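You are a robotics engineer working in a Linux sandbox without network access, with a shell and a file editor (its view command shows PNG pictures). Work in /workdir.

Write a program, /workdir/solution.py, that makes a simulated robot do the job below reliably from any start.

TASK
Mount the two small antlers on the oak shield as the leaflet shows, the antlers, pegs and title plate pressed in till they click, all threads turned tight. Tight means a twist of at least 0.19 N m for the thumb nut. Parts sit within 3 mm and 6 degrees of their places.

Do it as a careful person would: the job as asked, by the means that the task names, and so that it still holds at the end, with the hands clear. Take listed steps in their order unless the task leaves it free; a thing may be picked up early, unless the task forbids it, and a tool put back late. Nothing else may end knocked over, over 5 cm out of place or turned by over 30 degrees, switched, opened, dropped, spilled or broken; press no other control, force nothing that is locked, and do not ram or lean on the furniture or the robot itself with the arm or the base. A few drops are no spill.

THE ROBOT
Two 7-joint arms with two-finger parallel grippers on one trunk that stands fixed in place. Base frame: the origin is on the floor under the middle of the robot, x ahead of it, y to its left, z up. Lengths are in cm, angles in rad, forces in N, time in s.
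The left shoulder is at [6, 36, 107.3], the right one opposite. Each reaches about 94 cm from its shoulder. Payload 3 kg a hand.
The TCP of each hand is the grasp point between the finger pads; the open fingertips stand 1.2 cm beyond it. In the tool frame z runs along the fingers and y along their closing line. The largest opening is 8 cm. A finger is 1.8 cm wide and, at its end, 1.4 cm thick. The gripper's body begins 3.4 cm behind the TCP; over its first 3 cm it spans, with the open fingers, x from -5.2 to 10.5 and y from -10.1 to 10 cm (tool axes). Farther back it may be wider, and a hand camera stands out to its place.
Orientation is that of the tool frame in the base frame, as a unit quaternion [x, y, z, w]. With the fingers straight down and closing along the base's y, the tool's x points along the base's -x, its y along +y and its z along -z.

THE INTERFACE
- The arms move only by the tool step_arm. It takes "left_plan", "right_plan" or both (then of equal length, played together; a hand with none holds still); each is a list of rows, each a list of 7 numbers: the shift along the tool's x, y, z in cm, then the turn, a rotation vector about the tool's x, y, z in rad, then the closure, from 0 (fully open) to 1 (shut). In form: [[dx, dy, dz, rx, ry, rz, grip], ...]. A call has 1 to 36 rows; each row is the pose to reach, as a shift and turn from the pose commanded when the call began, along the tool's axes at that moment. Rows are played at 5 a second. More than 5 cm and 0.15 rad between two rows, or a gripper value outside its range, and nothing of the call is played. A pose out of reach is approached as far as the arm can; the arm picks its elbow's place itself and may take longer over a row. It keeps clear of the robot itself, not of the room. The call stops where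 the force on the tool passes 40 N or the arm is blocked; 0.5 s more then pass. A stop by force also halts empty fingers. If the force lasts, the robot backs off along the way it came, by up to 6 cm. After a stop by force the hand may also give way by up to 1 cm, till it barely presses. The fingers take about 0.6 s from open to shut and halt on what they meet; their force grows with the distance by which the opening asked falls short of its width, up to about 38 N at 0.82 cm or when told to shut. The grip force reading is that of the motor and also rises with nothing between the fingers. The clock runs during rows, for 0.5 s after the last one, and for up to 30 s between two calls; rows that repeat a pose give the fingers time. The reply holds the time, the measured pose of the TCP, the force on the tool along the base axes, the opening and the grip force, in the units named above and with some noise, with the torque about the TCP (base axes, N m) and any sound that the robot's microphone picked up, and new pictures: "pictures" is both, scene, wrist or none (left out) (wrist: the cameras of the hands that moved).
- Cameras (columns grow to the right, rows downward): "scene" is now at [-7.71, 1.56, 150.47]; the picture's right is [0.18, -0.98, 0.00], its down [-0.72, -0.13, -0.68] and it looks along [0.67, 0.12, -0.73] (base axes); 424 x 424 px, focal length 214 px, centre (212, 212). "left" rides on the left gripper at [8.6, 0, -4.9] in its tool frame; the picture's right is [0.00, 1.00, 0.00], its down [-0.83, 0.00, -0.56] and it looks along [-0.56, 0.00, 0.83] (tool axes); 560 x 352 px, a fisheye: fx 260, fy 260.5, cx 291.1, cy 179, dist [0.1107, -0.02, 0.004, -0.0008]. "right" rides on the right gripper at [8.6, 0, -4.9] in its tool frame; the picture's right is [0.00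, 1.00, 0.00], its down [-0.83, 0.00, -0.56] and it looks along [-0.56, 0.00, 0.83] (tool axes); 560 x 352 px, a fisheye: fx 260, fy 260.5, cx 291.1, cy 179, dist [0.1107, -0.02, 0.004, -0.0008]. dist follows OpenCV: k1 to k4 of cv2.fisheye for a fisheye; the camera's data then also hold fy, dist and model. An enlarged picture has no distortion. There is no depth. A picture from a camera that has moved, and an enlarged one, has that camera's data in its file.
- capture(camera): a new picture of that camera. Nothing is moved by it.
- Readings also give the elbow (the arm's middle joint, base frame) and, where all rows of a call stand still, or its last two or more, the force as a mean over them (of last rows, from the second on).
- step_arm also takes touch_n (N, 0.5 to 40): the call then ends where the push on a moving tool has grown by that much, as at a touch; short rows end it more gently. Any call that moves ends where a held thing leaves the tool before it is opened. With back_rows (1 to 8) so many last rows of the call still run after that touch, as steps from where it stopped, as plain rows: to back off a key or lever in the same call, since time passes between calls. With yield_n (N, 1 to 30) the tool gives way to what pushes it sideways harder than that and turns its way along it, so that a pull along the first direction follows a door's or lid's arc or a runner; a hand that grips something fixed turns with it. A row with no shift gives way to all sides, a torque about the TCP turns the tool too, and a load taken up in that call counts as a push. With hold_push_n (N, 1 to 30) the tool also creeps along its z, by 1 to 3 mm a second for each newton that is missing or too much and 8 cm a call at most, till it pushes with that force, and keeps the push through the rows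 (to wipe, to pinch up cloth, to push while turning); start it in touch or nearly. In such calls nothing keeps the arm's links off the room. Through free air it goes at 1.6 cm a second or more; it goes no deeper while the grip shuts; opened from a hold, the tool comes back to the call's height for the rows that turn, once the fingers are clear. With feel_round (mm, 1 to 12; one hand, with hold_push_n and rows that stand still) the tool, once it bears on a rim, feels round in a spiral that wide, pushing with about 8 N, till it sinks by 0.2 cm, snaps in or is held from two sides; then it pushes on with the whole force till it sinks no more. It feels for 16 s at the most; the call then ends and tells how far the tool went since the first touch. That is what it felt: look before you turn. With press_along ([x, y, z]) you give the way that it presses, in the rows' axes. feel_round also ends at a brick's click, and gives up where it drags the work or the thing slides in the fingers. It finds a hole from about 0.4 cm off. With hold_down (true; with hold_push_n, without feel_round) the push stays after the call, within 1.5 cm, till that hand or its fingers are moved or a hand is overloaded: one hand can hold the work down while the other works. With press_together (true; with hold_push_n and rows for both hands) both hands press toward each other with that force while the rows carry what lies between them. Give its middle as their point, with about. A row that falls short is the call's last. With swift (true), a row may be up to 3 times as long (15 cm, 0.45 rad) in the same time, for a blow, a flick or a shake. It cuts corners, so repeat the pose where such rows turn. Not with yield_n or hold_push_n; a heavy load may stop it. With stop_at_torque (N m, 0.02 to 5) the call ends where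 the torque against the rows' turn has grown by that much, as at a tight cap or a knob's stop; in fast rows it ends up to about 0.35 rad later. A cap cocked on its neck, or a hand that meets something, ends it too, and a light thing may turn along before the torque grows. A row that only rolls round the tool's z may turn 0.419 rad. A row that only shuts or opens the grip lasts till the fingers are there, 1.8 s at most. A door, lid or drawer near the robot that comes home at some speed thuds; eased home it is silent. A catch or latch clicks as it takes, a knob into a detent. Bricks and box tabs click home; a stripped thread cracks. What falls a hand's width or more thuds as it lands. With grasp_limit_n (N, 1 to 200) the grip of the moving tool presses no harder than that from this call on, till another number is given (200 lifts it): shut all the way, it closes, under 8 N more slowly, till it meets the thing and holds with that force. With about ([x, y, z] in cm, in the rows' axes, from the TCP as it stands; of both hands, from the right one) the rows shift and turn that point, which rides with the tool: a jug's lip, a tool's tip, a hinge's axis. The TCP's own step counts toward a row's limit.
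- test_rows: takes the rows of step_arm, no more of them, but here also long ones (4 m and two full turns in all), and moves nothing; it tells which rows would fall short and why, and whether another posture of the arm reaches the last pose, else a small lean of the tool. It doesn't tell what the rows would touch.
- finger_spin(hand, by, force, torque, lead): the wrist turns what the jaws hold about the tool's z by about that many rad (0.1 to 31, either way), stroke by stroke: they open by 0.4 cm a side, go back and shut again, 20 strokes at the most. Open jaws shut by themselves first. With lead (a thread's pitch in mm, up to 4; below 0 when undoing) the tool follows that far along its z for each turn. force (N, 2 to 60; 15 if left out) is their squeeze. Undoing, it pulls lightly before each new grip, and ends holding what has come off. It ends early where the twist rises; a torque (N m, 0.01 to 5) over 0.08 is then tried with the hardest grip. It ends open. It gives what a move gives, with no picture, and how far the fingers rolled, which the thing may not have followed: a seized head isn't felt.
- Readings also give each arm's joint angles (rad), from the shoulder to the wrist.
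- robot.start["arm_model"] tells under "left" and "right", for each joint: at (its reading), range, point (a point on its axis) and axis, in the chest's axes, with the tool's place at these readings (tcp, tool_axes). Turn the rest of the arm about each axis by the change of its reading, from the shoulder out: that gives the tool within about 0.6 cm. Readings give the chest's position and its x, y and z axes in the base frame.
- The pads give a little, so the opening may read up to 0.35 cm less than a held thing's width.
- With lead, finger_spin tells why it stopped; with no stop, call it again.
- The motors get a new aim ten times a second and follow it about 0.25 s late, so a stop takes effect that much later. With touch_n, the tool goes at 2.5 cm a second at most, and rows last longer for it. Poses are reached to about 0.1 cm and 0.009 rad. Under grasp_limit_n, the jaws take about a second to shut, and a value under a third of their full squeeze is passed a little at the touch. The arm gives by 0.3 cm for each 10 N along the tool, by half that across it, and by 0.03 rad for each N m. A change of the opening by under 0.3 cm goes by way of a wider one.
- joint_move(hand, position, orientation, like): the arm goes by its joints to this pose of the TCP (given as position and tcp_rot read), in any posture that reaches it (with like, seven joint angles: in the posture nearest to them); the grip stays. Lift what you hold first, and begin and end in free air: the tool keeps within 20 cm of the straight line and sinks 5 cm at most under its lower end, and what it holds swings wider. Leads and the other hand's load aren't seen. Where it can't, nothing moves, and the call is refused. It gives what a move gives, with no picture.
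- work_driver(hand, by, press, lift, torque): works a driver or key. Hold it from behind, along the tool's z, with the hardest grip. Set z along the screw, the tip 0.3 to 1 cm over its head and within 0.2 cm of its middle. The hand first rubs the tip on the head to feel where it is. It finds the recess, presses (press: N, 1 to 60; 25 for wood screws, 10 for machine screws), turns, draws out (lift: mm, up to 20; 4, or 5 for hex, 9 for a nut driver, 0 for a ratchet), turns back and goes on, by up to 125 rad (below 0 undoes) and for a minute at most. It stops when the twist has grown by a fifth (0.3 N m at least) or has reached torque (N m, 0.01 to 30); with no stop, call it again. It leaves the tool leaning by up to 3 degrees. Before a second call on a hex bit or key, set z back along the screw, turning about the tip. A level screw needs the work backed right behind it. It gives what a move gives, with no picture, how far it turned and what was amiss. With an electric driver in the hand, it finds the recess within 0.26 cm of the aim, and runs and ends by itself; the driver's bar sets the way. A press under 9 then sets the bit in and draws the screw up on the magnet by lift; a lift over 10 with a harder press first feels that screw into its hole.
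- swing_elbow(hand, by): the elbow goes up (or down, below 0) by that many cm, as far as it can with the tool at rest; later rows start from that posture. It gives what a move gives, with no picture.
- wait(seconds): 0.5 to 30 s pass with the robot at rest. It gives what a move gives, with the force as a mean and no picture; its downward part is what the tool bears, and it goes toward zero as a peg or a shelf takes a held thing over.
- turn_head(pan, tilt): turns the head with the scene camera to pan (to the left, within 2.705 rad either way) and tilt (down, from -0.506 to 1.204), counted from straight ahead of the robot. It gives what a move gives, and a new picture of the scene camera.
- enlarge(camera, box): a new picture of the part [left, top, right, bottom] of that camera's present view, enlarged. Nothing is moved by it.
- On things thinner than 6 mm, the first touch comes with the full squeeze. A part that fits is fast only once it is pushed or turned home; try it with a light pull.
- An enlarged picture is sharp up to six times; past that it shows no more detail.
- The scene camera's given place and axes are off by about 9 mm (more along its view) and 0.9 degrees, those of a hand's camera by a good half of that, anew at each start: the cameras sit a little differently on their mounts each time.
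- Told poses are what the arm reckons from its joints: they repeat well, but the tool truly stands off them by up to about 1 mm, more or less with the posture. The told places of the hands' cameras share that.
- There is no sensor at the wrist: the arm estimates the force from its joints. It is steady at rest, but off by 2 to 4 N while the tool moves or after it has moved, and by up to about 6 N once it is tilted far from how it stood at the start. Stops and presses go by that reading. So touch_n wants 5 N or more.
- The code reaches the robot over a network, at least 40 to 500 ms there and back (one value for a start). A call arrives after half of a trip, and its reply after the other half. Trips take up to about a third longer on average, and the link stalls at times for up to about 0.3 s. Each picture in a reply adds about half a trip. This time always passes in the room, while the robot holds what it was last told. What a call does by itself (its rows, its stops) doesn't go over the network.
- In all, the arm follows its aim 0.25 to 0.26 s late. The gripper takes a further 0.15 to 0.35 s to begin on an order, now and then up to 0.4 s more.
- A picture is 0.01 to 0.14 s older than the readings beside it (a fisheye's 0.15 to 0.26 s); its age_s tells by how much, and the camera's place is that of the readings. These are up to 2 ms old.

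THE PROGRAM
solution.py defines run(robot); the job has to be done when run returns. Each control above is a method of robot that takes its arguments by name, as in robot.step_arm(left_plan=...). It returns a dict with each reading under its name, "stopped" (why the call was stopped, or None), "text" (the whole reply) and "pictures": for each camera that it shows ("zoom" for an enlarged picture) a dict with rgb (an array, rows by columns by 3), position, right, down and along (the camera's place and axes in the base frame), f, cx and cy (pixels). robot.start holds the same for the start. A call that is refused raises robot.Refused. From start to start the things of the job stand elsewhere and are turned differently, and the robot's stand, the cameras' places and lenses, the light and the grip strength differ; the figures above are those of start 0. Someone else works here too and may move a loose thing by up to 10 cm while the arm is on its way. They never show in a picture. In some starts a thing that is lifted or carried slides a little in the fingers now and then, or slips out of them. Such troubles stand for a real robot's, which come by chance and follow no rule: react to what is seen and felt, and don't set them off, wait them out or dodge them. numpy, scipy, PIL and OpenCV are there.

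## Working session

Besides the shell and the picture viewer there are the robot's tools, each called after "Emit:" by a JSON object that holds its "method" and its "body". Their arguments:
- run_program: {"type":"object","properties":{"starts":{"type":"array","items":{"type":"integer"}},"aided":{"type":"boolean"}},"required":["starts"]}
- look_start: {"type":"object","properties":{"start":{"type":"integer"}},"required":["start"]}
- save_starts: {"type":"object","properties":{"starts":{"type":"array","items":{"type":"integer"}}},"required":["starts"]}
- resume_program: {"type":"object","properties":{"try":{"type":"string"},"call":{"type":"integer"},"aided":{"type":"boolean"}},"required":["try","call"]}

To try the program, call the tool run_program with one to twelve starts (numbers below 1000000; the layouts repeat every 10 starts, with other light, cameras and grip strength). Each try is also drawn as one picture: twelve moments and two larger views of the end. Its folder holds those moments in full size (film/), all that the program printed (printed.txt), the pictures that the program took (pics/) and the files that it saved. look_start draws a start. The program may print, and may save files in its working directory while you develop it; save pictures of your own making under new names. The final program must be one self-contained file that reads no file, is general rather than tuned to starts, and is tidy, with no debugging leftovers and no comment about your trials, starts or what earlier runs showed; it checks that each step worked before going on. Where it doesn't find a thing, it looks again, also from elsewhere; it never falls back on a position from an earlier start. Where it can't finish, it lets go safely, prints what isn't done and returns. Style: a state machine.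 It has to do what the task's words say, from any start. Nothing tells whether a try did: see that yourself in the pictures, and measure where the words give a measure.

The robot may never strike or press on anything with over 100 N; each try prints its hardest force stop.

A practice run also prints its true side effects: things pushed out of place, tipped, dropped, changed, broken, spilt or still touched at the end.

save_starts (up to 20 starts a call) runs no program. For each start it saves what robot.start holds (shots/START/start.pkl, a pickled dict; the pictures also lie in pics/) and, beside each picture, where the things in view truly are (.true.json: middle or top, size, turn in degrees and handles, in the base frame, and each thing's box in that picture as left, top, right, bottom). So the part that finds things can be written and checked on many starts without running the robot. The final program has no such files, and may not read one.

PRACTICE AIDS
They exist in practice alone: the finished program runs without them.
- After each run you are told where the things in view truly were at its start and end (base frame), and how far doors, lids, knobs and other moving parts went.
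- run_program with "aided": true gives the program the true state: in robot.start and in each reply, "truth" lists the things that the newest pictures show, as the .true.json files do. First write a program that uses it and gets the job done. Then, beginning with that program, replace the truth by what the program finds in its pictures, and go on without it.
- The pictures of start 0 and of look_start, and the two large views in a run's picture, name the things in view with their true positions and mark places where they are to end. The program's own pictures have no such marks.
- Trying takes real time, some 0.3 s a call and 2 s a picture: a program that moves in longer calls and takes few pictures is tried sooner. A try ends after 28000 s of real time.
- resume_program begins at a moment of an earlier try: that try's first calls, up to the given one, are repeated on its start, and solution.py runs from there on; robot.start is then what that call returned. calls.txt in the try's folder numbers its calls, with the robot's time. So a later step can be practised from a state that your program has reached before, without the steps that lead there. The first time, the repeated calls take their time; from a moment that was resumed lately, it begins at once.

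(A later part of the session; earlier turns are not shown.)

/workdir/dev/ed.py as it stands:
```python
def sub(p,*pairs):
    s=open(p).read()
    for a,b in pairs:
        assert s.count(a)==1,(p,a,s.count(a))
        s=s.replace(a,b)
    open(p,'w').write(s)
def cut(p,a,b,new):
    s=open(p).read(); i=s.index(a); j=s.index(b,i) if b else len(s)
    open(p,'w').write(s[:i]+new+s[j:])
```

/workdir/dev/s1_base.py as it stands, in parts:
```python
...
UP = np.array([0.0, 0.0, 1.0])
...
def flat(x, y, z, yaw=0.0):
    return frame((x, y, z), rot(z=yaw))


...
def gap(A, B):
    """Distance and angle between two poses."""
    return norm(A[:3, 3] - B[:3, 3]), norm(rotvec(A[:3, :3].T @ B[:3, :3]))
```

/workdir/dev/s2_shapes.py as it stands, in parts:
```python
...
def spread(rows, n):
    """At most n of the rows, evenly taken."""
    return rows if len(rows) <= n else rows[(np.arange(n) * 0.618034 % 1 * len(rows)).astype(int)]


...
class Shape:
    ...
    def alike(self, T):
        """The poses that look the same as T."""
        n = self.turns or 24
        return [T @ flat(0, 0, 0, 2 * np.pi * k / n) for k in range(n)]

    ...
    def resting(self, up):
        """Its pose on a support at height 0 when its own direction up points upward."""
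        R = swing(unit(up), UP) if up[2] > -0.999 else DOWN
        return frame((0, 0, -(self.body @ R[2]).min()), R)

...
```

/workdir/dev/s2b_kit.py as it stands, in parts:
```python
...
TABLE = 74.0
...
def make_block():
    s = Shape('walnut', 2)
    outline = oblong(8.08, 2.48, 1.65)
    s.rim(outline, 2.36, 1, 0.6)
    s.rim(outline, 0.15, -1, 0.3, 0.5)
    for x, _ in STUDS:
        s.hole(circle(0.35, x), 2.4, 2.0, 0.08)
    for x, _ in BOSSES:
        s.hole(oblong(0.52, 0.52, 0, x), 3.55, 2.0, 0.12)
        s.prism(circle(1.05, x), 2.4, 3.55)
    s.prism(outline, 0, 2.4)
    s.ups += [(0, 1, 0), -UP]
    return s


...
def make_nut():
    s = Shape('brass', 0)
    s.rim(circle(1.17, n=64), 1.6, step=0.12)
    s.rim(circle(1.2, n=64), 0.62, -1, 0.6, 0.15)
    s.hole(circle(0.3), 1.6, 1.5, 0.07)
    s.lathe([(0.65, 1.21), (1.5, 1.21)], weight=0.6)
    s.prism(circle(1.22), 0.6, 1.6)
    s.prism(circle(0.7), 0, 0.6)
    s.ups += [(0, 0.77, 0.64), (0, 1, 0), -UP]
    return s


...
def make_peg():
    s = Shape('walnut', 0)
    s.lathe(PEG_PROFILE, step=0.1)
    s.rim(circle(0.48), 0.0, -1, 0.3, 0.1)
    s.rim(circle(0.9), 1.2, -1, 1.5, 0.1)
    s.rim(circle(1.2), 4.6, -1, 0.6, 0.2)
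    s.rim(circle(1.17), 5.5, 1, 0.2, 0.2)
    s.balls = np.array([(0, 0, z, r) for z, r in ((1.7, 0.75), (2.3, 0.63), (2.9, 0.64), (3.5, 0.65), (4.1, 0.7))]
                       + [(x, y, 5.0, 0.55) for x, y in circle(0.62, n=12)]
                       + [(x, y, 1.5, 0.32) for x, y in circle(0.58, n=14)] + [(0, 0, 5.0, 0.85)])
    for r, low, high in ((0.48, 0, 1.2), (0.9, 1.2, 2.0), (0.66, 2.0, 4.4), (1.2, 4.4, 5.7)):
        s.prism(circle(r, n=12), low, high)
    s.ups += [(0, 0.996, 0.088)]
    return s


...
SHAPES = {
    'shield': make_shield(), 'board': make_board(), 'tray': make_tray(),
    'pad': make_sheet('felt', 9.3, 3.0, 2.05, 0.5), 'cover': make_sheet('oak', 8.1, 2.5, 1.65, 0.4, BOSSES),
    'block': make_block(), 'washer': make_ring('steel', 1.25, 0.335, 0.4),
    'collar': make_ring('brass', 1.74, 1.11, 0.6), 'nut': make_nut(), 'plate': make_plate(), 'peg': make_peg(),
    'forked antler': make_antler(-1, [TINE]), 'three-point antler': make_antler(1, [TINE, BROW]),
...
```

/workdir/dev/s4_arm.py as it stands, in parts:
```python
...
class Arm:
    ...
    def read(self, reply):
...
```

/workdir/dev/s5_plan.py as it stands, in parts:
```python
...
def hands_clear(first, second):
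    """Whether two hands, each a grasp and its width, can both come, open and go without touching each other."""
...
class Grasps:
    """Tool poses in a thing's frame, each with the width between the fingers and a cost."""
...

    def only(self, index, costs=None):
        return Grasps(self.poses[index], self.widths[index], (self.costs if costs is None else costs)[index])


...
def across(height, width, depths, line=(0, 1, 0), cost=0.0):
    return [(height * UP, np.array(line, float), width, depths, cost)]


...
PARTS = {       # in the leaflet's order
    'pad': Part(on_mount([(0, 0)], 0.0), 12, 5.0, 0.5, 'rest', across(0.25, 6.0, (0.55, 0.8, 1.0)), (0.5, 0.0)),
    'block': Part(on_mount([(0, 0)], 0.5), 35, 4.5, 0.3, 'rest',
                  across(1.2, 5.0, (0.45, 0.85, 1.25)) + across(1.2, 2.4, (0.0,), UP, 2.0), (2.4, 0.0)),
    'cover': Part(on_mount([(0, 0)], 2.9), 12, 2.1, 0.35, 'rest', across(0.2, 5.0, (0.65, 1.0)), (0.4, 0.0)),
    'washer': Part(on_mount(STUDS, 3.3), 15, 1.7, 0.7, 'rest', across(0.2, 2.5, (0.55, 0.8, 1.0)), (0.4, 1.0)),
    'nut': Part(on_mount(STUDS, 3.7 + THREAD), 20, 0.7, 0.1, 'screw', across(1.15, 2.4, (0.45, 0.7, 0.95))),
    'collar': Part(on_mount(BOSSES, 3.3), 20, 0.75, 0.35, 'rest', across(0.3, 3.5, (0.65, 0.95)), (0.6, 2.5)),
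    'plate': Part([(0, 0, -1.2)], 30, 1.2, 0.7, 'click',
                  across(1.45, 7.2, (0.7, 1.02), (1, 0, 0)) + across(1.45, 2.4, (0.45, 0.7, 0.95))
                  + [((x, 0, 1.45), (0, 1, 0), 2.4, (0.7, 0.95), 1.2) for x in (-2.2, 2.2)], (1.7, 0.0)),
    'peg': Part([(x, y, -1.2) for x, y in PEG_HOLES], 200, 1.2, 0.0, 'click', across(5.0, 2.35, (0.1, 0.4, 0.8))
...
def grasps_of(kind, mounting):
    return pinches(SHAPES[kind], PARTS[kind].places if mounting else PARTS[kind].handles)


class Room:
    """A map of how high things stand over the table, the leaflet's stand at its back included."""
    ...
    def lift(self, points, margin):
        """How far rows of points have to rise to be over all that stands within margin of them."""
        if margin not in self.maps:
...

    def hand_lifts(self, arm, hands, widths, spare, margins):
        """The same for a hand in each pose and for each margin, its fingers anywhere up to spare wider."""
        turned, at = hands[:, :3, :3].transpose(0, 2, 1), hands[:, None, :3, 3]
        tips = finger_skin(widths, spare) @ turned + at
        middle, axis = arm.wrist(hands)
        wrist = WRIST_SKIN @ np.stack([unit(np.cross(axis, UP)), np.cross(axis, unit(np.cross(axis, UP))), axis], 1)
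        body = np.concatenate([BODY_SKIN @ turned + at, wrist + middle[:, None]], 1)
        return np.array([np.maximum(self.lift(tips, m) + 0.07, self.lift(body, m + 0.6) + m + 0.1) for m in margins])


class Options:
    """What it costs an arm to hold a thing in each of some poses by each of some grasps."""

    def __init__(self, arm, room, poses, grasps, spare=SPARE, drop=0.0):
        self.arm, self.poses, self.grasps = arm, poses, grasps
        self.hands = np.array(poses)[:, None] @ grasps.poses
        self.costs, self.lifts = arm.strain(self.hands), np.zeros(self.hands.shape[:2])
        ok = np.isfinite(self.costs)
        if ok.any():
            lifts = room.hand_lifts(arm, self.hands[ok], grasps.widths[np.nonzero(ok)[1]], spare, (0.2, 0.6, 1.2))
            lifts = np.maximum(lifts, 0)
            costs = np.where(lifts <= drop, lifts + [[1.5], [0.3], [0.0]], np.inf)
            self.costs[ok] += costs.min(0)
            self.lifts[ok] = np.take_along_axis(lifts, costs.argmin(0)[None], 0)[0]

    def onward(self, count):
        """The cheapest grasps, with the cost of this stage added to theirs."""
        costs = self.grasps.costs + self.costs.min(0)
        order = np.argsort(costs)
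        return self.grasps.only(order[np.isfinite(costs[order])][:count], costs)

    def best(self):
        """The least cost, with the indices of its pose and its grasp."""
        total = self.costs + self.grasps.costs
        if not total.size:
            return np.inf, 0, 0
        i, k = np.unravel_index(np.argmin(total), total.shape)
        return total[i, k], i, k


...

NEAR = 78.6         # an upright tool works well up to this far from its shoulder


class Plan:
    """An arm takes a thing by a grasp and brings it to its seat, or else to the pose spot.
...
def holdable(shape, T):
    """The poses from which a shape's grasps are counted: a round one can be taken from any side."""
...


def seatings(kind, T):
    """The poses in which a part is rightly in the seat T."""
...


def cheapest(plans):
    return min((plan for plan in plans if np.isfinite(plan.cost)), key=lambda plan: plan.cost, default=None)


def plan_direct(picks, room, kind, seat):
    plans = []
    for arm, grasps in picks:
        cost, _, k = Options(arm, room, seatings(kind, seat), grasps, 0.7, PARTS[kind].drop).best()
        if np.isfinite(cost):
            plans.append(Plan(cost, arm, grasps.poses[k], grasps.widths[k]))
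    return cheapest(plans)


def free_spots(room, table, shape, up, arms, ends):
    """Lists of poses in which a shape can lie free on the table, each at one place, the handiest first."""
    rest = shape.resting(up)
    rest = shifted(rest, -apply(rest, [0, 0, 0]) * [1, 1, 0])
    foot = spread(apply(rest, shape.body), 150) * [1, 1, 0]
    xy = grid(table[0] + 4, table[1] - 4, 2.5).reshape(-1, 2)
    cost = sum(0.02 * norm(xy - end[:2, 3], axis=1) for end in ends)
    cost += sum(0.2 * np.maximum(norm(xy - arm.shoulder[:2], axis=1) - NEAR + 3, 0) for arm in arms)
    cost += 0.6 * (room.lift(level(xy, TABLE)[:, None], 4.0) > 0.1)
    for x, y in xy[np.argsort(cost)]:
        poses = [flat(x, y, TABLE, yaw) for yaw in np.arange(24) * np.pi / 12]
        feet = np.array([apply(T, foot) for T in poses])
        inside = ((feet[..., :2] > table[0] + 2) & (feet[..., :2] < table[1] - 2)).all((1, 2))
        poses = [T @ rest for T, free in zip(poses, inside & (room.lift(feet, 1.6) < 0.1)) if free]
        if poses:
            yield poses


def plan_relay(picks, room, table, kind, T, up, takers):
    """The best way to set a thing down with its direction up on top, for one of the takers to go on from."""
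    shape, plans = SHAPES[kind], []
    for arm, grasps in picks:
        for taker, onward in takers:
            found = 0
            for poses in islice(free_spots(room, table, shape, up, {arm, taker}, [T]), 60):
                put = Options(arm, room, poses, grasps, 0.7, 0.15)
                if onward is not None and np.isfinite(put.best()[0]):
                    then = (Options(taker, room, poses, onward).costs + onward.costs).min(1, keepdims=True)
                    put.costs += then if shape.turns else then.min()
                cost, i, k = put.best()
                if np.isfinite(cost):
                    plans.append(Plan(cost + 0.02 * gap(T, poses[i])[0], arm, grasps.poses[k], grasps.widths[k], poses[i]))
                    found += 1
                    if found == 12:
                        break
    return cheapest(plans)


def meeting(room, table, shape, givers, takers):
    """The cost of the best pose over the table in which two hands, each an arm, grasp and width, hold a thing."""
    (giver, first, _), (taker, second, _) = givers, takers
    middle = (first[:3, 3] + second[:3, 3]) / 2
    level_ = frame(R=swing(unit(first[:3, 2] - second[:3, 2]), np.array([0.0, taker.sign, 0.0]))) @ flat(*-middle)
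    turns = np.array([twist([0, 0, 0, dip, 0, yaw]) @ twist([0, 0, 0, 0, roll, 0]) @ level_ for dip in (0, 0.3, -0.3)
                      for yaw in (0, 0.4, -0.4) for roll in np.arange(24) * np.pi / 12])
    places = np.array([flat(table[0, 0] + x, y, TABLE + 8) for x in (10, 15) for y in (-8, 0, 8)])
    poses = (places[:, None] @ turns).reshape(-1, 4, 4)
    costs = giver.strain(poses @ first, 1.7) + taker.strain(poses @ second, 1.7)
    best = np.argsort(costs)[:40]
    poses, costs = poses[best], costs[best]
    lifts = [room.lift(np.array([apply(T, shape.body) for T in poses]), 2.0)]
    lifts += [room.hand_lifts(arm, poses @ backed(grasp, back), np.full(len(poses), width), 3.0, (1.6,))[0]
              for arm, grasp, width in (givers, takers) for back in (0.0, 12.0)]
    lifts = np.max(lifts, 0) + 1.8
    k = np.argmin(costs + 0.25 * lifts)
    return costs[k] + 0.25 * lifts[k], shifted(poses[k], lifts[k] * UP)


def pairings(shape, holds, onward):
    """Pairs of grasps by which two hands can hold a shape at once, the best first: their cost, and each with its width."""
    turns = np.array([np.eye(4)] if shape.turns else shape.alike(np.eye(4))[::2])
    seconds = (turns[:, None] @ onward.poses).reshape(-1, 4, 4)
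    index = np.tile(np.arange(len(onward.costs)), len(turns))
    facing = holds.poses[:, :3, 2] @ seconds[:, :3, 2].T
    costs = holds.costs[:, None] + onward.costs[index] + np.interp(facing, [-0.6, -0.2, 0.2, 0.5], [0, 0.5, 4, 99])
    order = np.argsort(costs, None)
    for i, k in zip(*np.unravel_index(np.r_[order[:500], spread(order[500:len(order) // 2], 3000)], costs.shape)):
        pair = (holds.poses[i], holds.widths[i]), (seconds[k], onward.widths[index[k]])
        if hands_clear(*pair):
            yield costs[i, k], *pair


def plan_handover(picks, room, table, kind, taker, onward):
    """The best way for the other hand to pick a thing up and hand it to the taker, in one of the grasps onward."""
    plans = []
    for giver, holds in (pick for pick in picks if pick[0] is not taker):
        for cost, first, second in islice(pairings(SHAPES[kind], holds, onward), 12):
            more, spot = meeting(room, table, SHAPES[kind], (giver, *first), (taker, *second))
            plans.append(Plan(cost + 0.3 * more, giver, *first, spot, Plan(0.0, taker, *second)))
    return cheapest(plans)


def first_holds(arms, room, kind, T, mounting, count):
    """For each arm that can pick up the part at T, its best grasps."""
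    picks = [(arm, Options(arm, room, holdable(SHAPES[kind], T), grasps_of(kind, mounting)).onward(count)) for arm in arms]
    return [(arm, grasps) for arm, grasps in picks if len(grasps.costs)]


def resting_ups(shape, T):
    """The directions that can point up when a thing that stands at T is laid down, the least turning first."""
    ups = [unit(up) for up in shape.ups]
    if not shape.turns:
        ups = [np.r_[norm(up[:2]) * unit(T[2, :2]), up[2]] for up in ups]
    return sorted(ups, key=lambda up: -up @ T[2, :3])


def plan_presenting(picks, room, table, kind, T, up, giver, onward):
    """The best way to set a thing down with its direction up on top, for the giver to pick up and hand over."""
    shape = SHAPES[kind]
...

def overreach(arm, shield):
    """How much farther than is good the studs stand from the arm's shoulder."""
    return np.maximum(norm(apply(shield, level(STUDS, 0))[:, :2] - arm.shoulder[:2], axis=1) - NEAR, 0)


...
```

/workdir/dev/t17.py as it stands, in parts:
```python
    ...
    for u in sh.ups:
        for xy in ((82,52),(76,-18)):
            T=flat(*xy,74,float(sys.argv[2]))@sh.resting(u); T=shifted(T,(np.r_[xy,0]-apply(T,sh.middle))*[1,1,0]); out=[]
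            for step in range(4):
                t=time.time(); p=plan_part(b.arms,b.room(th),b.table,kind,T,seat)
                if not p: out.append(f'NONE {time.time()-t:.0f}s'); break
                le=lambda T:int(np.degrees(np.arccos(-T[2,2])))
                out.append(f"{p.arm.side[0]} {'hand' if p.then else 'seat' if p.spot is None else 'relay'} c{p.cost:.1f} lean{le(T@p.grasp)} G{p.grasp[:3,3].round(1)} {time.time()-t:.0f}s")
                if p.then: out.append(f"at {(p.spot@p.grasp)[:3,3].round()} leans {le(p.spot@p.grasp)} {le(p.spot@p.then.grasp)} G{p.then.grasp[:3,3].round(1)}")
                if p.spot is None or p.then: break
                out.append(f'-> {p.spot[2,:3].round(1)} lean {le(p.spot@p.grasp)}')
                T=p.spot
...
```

```bash
cd /workdir/dev; python3 - <<'E'
from ed import *
cut('s5_plan.py',"def cheapest(plans):","def plan_direct",'''def cheapest(plans):
    return min((plan for plan in plans if plan and np.isfinite(plan.cost)), key=lambda plan: plan.cost, default=None)


def first_holds(arms, room, kind, T, mounting):
    """For each arm that can pick up the part at T, the grasps by which it can."""
    poses, grasps = holdable(SHAPES[kind], T), grasps_of(kind, mounting)
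    return usable((arm, Options(arm, room, poses, grasps).onward(1500)) for arm in arms)


def usable(holds):
    return [(arm, grasps) for arm, grasps in holds if len(grasps.costs)]


def resting_ups(shape):
    """The directions that can point up when a thing is laid down from a grasp."""
    mirrored = [np.array(up) * [-1, 1, 1] for up in shape.ups if up[0] and not shape.turns]
    return [np.array(up, float) for up in shape.ups + mirrored]


def table_costs(arm, shape, up, grasps):
    """What each grasp costs on a thing that lies handy on a bare table, with its direction up on top."""
    poses = [flat(*(arm.shoulder[:2] + [58, 0]), TABLE, yaw) @ shape.resting(up) for yaw in (0, np.pi)]
    return Options(arm, BARE, poses, grasps).costs.min(0)


''')
sub('s5_plan.py',('''        costs = self.grasps.costs + self.costs.min(0)
        order = np.argsort(costs)
        return self.grasps.only(order[np.isfinite(costs[order])][:count], costs)
''','''        return self.grasps.best(count, self.grasps.costs + self.costs.min(0))
'''),('''    def only(self, index, costs=None):
        return Grasps(self.poses[index], self.widths[index], (self.costs if costs is None else costs)[index])
''','''    def best(self, count, costs, more=0.0):
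        """Those with the least sum of costs and more, if that is finite; costs become theirs."""
        order = np.argsort(costs + more)
        order = order[np.isfinite(costs + more)[order]][:count]
        return Grasps(self.poses[order], self.widths[order], costs[order])
'''),('''class Options:''','''BARE = Room([], np.inf)


class Options:'''),("self.lift(tips, m) + 0.07","self.lift(tips, m) + 0.04"),
("6.0, (0.55, 0.8, 1.0))","6.0, (0.55, 0.8, 1.05))"),("5.0, (0.65, 1.0))","5.0, (0.65, 0.9, 1.1))"),("2.5, (0.55, 0.8, 1.0))","2.5, (0.55, 0.8, 1.1))"),
("3.5, (0.65, 0.95))","3.5, (0.65, 1.0))"),("7.2, (0.7, 1.02), (1, 0, 0)) + across(1.45, 2.4, (0.45, 0.7, 0.95))","7.2, (0.7, 1.05), (1, 0, 0)) + across(1.45, 2.4, (0.45, 0.7, 1.05))"),
("2.4, (0.7, 0.95), 1.2)","2.4, (0.7, 1.05), 1.2)"),
("""                  across(1.2, 5.0, (0.45, 0.85, 1.25)) + across(1.2, 2.4, (0.0,), UP, 2.0), (2.4, 0.0)),""",
"""                  across(1.2, 5.0, (0.45, 0.85, 1.25))
                  + [((x, 0, 1.2), (0, 1, 0), 5.0, (0.45, 0.85), 4.0) for x in (-3.0, 3.0)], (2.4, 0.0),
                  [((x, 0, 1.2), line, width, (0.0, 0.45, 0.85, 1.25), 0.4 * abs(x)) for x in (-4.6, 0, 4.6)
                   for line, width in (((0, 1, 0), 5.0), (UP, 2.4))]),"""))
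cut('s5_plan.py',"def plan_relay(","def meeting(",'''def plan_relay(picks, room, table, kind, T, up, goals=()):
    """The best way to set a thing down with its direction up on top, to be picked up again as one of the goals asks."""
    def fitting(holds):
        return usable((arm, grasps.best(50, grasps.costs, table_costs(arm, shape, up, grasps))) for arm, grasps in holds)

    shape, plans = SHAPES[kind], []
    spun = not shape.turns and not up[0]
    for (arm, grasps), (taker, onward) in product(fitting(picks), fitting(goals) if goals else [(None, None)]):
        found = len(plans)
        for poses in islice(free_spots(room, table, shape, up, {arm, taker or arm}, T), 120):
            put = Options(arm, room, poses, grasps, 0.7, 0.15)
            if taker and np.isfinite(put.best()[0]):
                then = (Options(taker, room, poses, onward).costs + onward.costs).min(1, keepdims=True)
                put.costs += then.min() if spun else then
            cost, i, k = put.best()
            if np.isfinite(cost):
                cost += RELAY + 0.02 * gap(T, poses[i])[0] + (not np.allclose(up, shape.ups[0]))
                plans.append(Plan(cost, arm, grasps.poses[k], grasps.widths[k], poses[i]))
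                if len(plans) == found + 12:
                    break
    return cheapest(plans)


''')
sub('s5_plan.py',("def free_spots(room, table, shape, up, arms, ends):","def free_spots(room, table, shape, up, arms, start):"),
("    cost = sum(0.02 * norm(xy - end[:2, 3], axis=1) for end in ends)\n","    cost = 0.02 * norm(xy - start[:2, 3], axis=1)\n"),
("NEAR = 78.6         # an upright tool works well up to this far from its shoulder\n","""NEAR = 78.6         # an upright tool works well up to this far from its shoulder
RELAY = 1.5         # the cost of setting a thing down and picking it up again
HANDOVER = 3.0      # the cost of passing it from hand to hand
"""))
cut('s5_plan.py',"def pairings(","def overreach",'''def pairings(shape, holds, onward):
    """Pairs of grasps by which two hands can hold a shape at once, the best first.

    Gives the cost, the index of the one among holds, and the other with its width.
    """
    holds_, onward = holds.poses[:600], onward.best(300, onward.costs)
    turns = np.array([np.eye(4)] if shape.turns else shape.alike(np.eye(4))[::2])
    seconds = (turns[:, None] @ onward.poses).reshape(-1, 4, 4)
    index = np.tile(np.arange(len(onward.costs)), len(turns))
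    facing = np.interp(holds_[:, :3, 2] @ seconds[:, :3, 2].T, [-0.6, -0.2, 0.2, 0.5], [0, 0.5, 4, 99])
    costs = holds.costs[:600, None] + onward.costs[index] + facing + HANDOVER
    order = np.argsort(costs, None)[:np.count_nonzero(costs < 50)]
    for i, k in zip(*np.unravel_index(np.r_[order[:300], order[np.sort(spread(np.arange(300, len(order)), 2500))]], costs.shape)):
        second = seconds[k], onward.widths[index[k]]
        if hands_clear((holds.poses[i], holds.widths[i]), second):
            yield costs[i, k], i, second


def plan_handover(picks, room, table, kind, goals):
    """The best way for one hand to take a thing and hand it to the other as one of the goals asks."""
    shape, plans = SHAPES[kind], []
    for (giver, holds), (taker, onward) in product(picks, goals):
        for cost, i, second in islice(pairings(shape, holds, onward), 12 * (giver is not taker)):
            first = holds.poses[i], holds.widths[i]
            more, spot = meeting(room, table, shape, (giver, *first), (taker, *second))
            plans.append(Plan(cost + 0.15 * more, giver, *first, spot, Plan(0.0, taker, *second)))
    return cheapest(plans)


def step_back(arms, kind, goals):
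    """For each arm, the grasps from which a relay or a handover leads to one of the goals."""
    shape, handles, earlier = SHAPES[kind], grasps_of(kind, False), []
    ups = resting_ups(shape)
    rests = [min((table_costs(arm, shape, up, onward) + onward.costs).min() for arm, onward in goals) for up in ups]
    for arm in arms:
        lying_costs = [table_costs(arm, shape, up, handles) for up in ups]
        costs = handles.costs + RELAY + np.min([put + rest for put, rest in zip(lying_costs, rests)], 0)
        for more, onward in product([0.0, *lying_costs], [onward for taker, onward in goals if taker is not arm]):
            order = np.argsort(handles.costs + more, kind='stable')
            for cost, i, _ in islice(pairings(shape, handles.best(600, handles.costs, more), onward), 60):
                costs[order[i]] = min(costs[order[i]], cost)
        earlier.append((arm, handles.best(len(costs), costs)))
    return usable(earlier)


def plan_part(arms, room, table, kind, T, seat, held=None):
    """How to bring the part at T to its seat, or a step nearer to it; None if no arm can."""
    if held:
        picks, places = [held], grasps_of(kind, True).poses[:, :3, 3]
        best = plan_direct(picks, room, kind, seat) if norm(places - held[1].poses[0, :3, 3], axis=1).min() < 0.8 else None
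    else:
        picks = first_holds(arms, room, kind, T, False)
        best = plan_direct(first_holds(arms, room, kind, T, True), room, kind, seat)
    goals = usable((arm, Options(arm, room, seatings(kind, seat), grasps_of(kind, True), 0.7, PARTS[kind].drop).onward(300))
                   for arm in arms)
    goals = sorted(goals, key=lambda goal: goal[1].costs[0])[:1]
    for steps, enough in enumerate((5.0, 9.0, 14.0)):
        if best and best.cost < enough or not picks:
            break
        goals = step_back(arms, kind, goals) if steps and goals else goals
        for up in resting_ups(SHAPES[kind]) if goals else ():
            if not best or best.cost > 4.5:
                best = cheapest([best, plan_relay(picks, room, table, kind, T, up, goals)])
        if not best or best.cost > 6.0:
            best = cheapest([best, plan_handover(picks, room, table, kind, goals)])
    return best


''')
sub('s5_plan.py',("        order = np.argsort(costs + more)\n","        order = np.argsort(costs + more, kind='stable')\n"))
sub('s2b_kit.py',("s.ups += [(0, 0.77, 0.64), (0, 1, 0), -UP]","s.ups += [(0.77, 0, 0.64), (1, 0, 0), -UP]"),("s.ups += [(0, 0.996, 0.088)]","s.ups += [(0.996, 0, 0.088)]"),("s.ups += [(0, 1, 0), -UP]","s.ups += [(0, 1, 0), (0, -1, 0), -UP]"))
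s=open('t17.py').read()
s=s.replace("for step in range(4):","held=None\n            for step in range(6):").replace("kind,T,seat)","kind,T,seat,held); held=None")
s=s.replace("if p.spot is None or p.then: break\n","if p.spot is None: break\n                if p.then: held=(p.then.arm,Grasps([p.then.grasp],[p.then.width],[0])); T=p.spot; continue\n").replace(" lean{le(T@p.grasp)}","").replace("{p.spot[2,:3].round(1)} lean","{p.spot[2,:3].round(1)} {p.spot[:2,3].round()} lean").replace("(76,-18)","(76,-24)")
open('t17.py','w').write(s)
E
python3 t17.py for,thr,nut,pla,peg,blo 1.0
```

```text
forked antler 11416 0.2
   [-0.3 -0.7  0.7] (82, 52) l seat c2.3 G[-1.   1.   3.6] 1s
   [-0.3 -0.7  0.7] (76, -24) r relay c5.8 G[-1.7  1.7  4.2] 2s | -> [-0.3 -0.7  0.7] [78.  5.] lean 9 | l seat c1.6 G[-0.7  0.6  3.5] 1s
   [-0.7 -0.6  0.4] (82, 52) l relay c5.2 G[-2.7  2.6  4.9] 1s | -> [-0.3 -0.7  0.7] [73. 70.] lean 29 | l seat c1.6 G[-0.6  0.7  3.3] 1s
   [-0.7 -0.6  0.4] (76, -24) r relay c8.8 G[-1.9  1.6  4.4] 2s | -> [-0.3 -0.7  0.7] [80.  0.] lean 20 | l seat c1.6 G[-0.7  0.6  3.5] 1s
   [-0.4  0.2 -0.9] (82, 52) l relay c7.6 G[-0.   0.  -1.3] 9s | -> [-0.4  0.2 -0.9] [75.  8.] lean 22 | r hand c5.5 G[-0.   0.  -1.3] 1s | at [ 64. -10.  89.] leans 85 85 G[-0.3  0.4  2.3] | l seat c0.1 G[-0.3  0.4  2.3] 0s
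   [-0.4  0.2 -0.9] (76, -24) r hand c5.1 G[-0.2 -0.  -1.6] 1s | at [ 64. -10.  87.] leans 77 77 G[-0.4  0.6  2.6] | l seat c0.1 G[-0.4  0.6  2.6] 0s
   [ 0.   0.6 -0.8] (82, 52) l relay c7.6 G[-0.   0.3 -1.5] 8s | -> [ 0.1  0.6 -0.8] [68. 15.] lean 4 | r hand c5.1 G[-0.   0.2 -1.6] 1s | at [ 63. -10.  88.] leans 74 74 G[-0.3  0.4  2.3] | l seat c0.2 G[-0.3  0.4  2.3] 0s
   [ 0.   0.6 -0.8] (76, -24) r hand c4.9 G[-0.   0.3 -1.5] 1s | at [64. -2. 85.] leans 88 55 G[-0.3  0.4  2.3] | l seat c0.2 G[-0.3  0.4  2.3] 0s
   [ 0.7  0.7 -0. ] (82, 52) l hand c8.8 G[-0.3  0.9  2.7] 8s | at [64. 10. 82.] leans 56 56 G[ 0.  -0.  -1.3] | r hand c5.0 G[ 0.  -0.  -1.3] 0s | at [68.  6. 89.] leans 84 84 G[-0.3  0.4  2.3] | l seat c0.1 G[-0.3  0.4  2.3] 0s
   [ 0.7  0.7 -0. ] (76, -24) r hand c8.4 G[-0.2  0.8  2.7] 8s | at [68. -9. 86.] leans 65 65 G[-2.7  2.5  4.8] | l relay c5.5 G[-2.7  2.5  4.8] 0s | -> [-0.3 -0.7  0.7] [78. 55.] lean 8 | l seat c1.7 G[-0.6  0.7  3.2] 1s
three-point antler 9137 0.2
   [ 0.3 -0.7  0.7] (82, 52) l seat c1.9 G[0.7 0.6 3.5] 1s
   [ 0.3 -0.7  0.7] (76, -24) r relay c3.8 G[1.  1.  3.4] 1s | -> [ 0.3 -0.7  0.7] [ 75. -12.] lean 0 | l seat c1.7 G[0.7 0.6 3.5] 1s
   [ 0.7 -0.6  0.4] (82, 52) l seat c4.4 G[1.5 1.6 4. ] 0s
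   [ 0.7 -0.6  0.4] (76, -24) r relay c4.2 G[1.  1.  3.4] 1s | -> [ 0.3 -0.7  0.7] [ 75. -12.] lean 11 | l seat c1.7 G[0.7 0.6 3.5] 1s
   [ 0.4  0.2 -0.9] (82, 52) l relay c9.3 G[-0.   0.3 -1.5] 7s | -> [-0.1  0.6 -0.8] [78.  5.] lean 4 | r hand c6.1 G[-0.   0.1 -1.6] 1s | at [64. -2. 88.] leans 81 81 G[0.7 0.7 3.3] | l seat c0.2 G[0.7 0.7 3.3] 0s
   [ 0.4  0.2 -0.9] (76, -24) r hand c6.2 G[-0.   0.2 -1.6] 1s | at [65. -2. 85.] leans 82 82 G[0.7 0.7 3.3] | l seat c0.1 G[0.7 0.7 3.3] 0s
   [-0.   0.6 -0.8] (82, 52) l relay c8.0 G[-0.   0.3 -1.5] 7s | -> [-0.1  0.6 -0.8] [75.  8.] lean 4 | r hand c6.3 G[-0.   0.  -1.3] 0s | at [ 63. -10.  90.] leans 83 83 G[0.7 0.7 3.3] | l seat c0.2 G[0.7 0.7 3.3] 0s
   [-0.   0.6 -0.8] (76, -24) r hand c5.4 G[-0.   0.4 -1.5] 1s | at [ 64. -10.  84.] leans 73 73 G[0.7 0.7 3.3] | l seat c0.1 G[0.7 0.7 3.3] 0s
   [-0.7  0.7 -0. ] (82, 52) l hand c8.9 G[2.2 3.  4.6] 7s | at [71. -7. 88.] leans 71 71 G[0.5 0.5 2.7] | r relay c3.5 G[0.5 0.5 2.7] 0s | -> [ 0.3 -0.7  0.7] [75. -7.] lean 7 | l seat c1.7 G[0.7 0.6 3.5] 1s
   [-0.7  0.7 -0. ] (76, -24) r hand c8.8 G[0.1 0.8 2.6] 7s | at [71. -9. 88.] leans 71 71 G[2.7 2.5 4.8] | l relay c4.6 G[2.7 2.5 4.8] 1s | -> [ 0.3 -0.7  0.7] [78. 45.] lean 17 | l seat c1.7 G[0.7 0.6 3.5] 0s
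nut 432 0.0
   [0. 0. 1.] (82, 52) l seat c0.4 G[-0.   0.   1.6] 1s
   [0. 0. 1.] (76, -24) r relay c2.6 G[-0.   0.   1.6] 2s | -> [0. 0. 1.] [75.  0.] lean 4 | l seat c0.4 G[-0.   0.   1.6] 1s
   [0.8 0.  0.6] (82, 52) l seat c1.3 G[-0.2  0.   1.6] 0s
   [0.8 0.  0.6] (76, -24) r relay c3.7 G[-0.2  0.   1.6] 2s | -> [0. 0. 1.] [75.  0.] lean 24 | l seat c0.4 G[-0.   0.   1.6] 1s
   [1 0 0] (82, 52) l seat c3.7 G[-0.5  0.   1.6] 0s
   [1 0 0] (76, -24) r relay c5.6 G[0.4 0.  1.3] 2s | -> [0.8 0.  0.6] [75.  0.] lean 19 | l seat c1.7 G[0.2 0.  1.6] 1s
   [-0. -0. -1.] (82, 52) l hand c7.3 G[0.1 0.  0.2] 3s | at [69.  9. 89.] leans 87 87 G[0.  0.  1.6] | r relay c2.8 G[0.  0.  1.6] 1s | -> [0. 0. 1.] [75.  0.] lean 0 | l seat c0.4 G[-0.   0.   1.6] 1s
   [-0. -0. -1.] (76, -24) r hand c5.9 G[0.  0.  0.2] 1s | at [64. -9. 90.] leans 90 90 G[0.  0.  1.8] | l seat c0.1 G[0.  0.  1.8] 0s
plate 1122 0.0
   [0. 0. 1.] (82, 52) l seat c2.8 G[-0.   0.2  2.5] 0s
   [0. 0. 1.] (76, -24) r relay c2.7 G[ 0.  -0.1  2.1] 1s | -> [0. 0. 1.] [75.  0.] lean 10 | l seat c0.4 G[ 0.  -0.1  2.5] 0s
   [0.  0.8 0.6] (82, 52) l relay c8.9 G[-0.   1.   1.4] 0s | -> [0.  0.8 0.6] [70. 73.] lean 39 | l seat c2.5 G[-0.   0.2  2.5] 0s
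   [0.  0.8 0.6] (76, -24) r relay c4.1 G[-0.   0.4  2.1] 0s | -> [0. 0. 1.] [75.  0.] lean 30 | l seat c0.8 G[-0.   0.1  2.5] 0s
   [ 0.  -0.8  0.6] (82, 52) l seat c2.0 G[ 0.  -0.4  2.4] 0s
   [ 0.  -0.8  0.6] (76, -24) r relay c3.7 G[ 0.  -0.2  2.1] 0s | -> [0. 0. 1.] [75.  0.] lean 14 | l seat c0.4 G[ 0.  -0.1  2.5] 0s
   [-0. -0. -1.] (82, 52) l hand c8.1 G[0.  0.  0.4] 1s | at [69. -7. 89.] leans 87 87 G[-0.   0.1  2.1] | r relay c2.8 G[-0.   0.1  2.1] 0s | -> [0. 0. 1.] [75.  0.] lean 4 | l seat c0.8 G[-0.   0.1  2.5] 0s
   [-0. -0. -1.] (76, -24) r hand c5.9 G[0.  0.  0.4] 0s | at [64.  7. 90.] leans 87 87 G[ 0.  -0.1  2.5] | l seat c0.1 G[ 0.  -0.1  2.5] 0s
peg 518 0.0
   [0. 0. 1.] (82, 52) l seat c0.0 G[-0.   0.   5.1] 1s
   [0. 0. 1.] (76, -24) r relay c2.1 G[-0.   0.   5.1] 2s | -> [0. 0. 1.] [75.  0.] lean 4 | l seat c0.0 G[-0.   0.   5.1] 1s
   [1.  0.  0.1] (82, 52) l seat c3.3 G[-0.3  0.   5.3] 0s
   [1.  0.  0.1] (76, -24) r relay c5.6 G[-0.3  0.   5.3] 2s | -> [0. 0. 1.] [75.  0.] lean 40 | l seat c0.0 G[-0.   0.   5.1] 1s
block 358 0.0
   [0. 0. 1.] (82, 52) l seat c0.5 G[-0.   0.   1.6] 0s
   [0. 0. 1.] (76, -24) r relay c7.1 G[-0.4  0.   2.4] 0s | -> [0. 0. 1.] [80.  5.] lean 19 | l seat c1.8 G[-0.2  0.   2. ] 0s
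   [0 1 0] (82, 52) l hand c10.0 G[-0.3  0.8  1.2] 3s | at [63. -6. 84.] leans 48 48 G[4.8 0.  1.6] | r relay c6.0 G[4.8 0.  1.6] 0s | -> [0. 0. 1.] [80.  5.] lean 19 | l seat c2.2 G[0.2 0.  2. ] 0s
   [0 1 0] (76, -24) r hand c8.9 G[-5.   0.7  1.2] 0s | at [ 70. -10.  84.] leans 48 48 G[0.2 0.  2. ] | l seat c0.6 G[0.2 0.  2. ] 0s
   [ 0 -1  0] (82, 52) l hand c10.6 G[-0.4 -1.2  1.2] 3s | at [65. -5. 84.] leans 49 49 G[5. 0. 2.] | r hand c11.0 G[5. 0. 2.] 5s | at [69. -1. 90.] leans 72 72 G[0.  0.  1.2] | l hand c8.6 G[0.  0.  1.2] 2s | at [69.  0. 88.] leans 82 82 G[-4.6  0.   1.6] | r hand c11.3 G[-4.6  0.   1.6] 5s | at [69. -0. 84.] leans 82 82 G[0.  0.  1.2] | l hand c8.6 G[0.  0.  1.2] 2s | at [69.  0. 88.] leans 82 82 G[-4.6  0.   1.6] | r hand c11.3 G[-4.6  0.   1.6] 5s | at [69. -0. 84.] leans 82 82 G[0.  0.  1.2]
   [ 0 -1  0] (76, -24) r hand c8.9 G[-5.  -0.8  1.2] 0s | at [ 63. -10.  85.] leans 48 48 G[0.1 0.  1.6] | l seat c0.9 G[0.1 0.  1.6] 0s
   [-0. -0. -1.] (82, 52) l hand c8.8 G[0.  0.  1.2] 2s | at [68. -8. 92.] leans 80 80 G[-4.5  0.   1.6] | r hand c11.3 G[-4.5  0.   1.6] 5s | at [70. -8. 88.] leans 80 80 G[0.  0.  1.2] | l hand c8.6 G[0.  0.  1.2] 2s | at [69. -8. 89.] leans 82 82 G[-4.6  0.   1.6] | r hand c11.3 G[-4.6  0.   1.6] 5s | at [69. -0. 84.] leans 82 82 G[0.  0.  1.2] | l hand c8.6 G[0.  0.  1.2] 2s | at [69.  0. 88.] leans 82 82 G[-4.6  0.   1.6] | r hand c11.3 G[-4.6  0.   1.6] 5s | at [69. -0. 84.] leans 82 82 G[0.  0.  1.2]
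   [-0. -0. -1.] (76, -24) r hand c7.1 G[4.6 0.  1.2] 0s | at [63.  0. 89.] leans 83 83 G[0.  0.  1.6] | l seat c0.1 G[0.  0.  1.6] 0s
```

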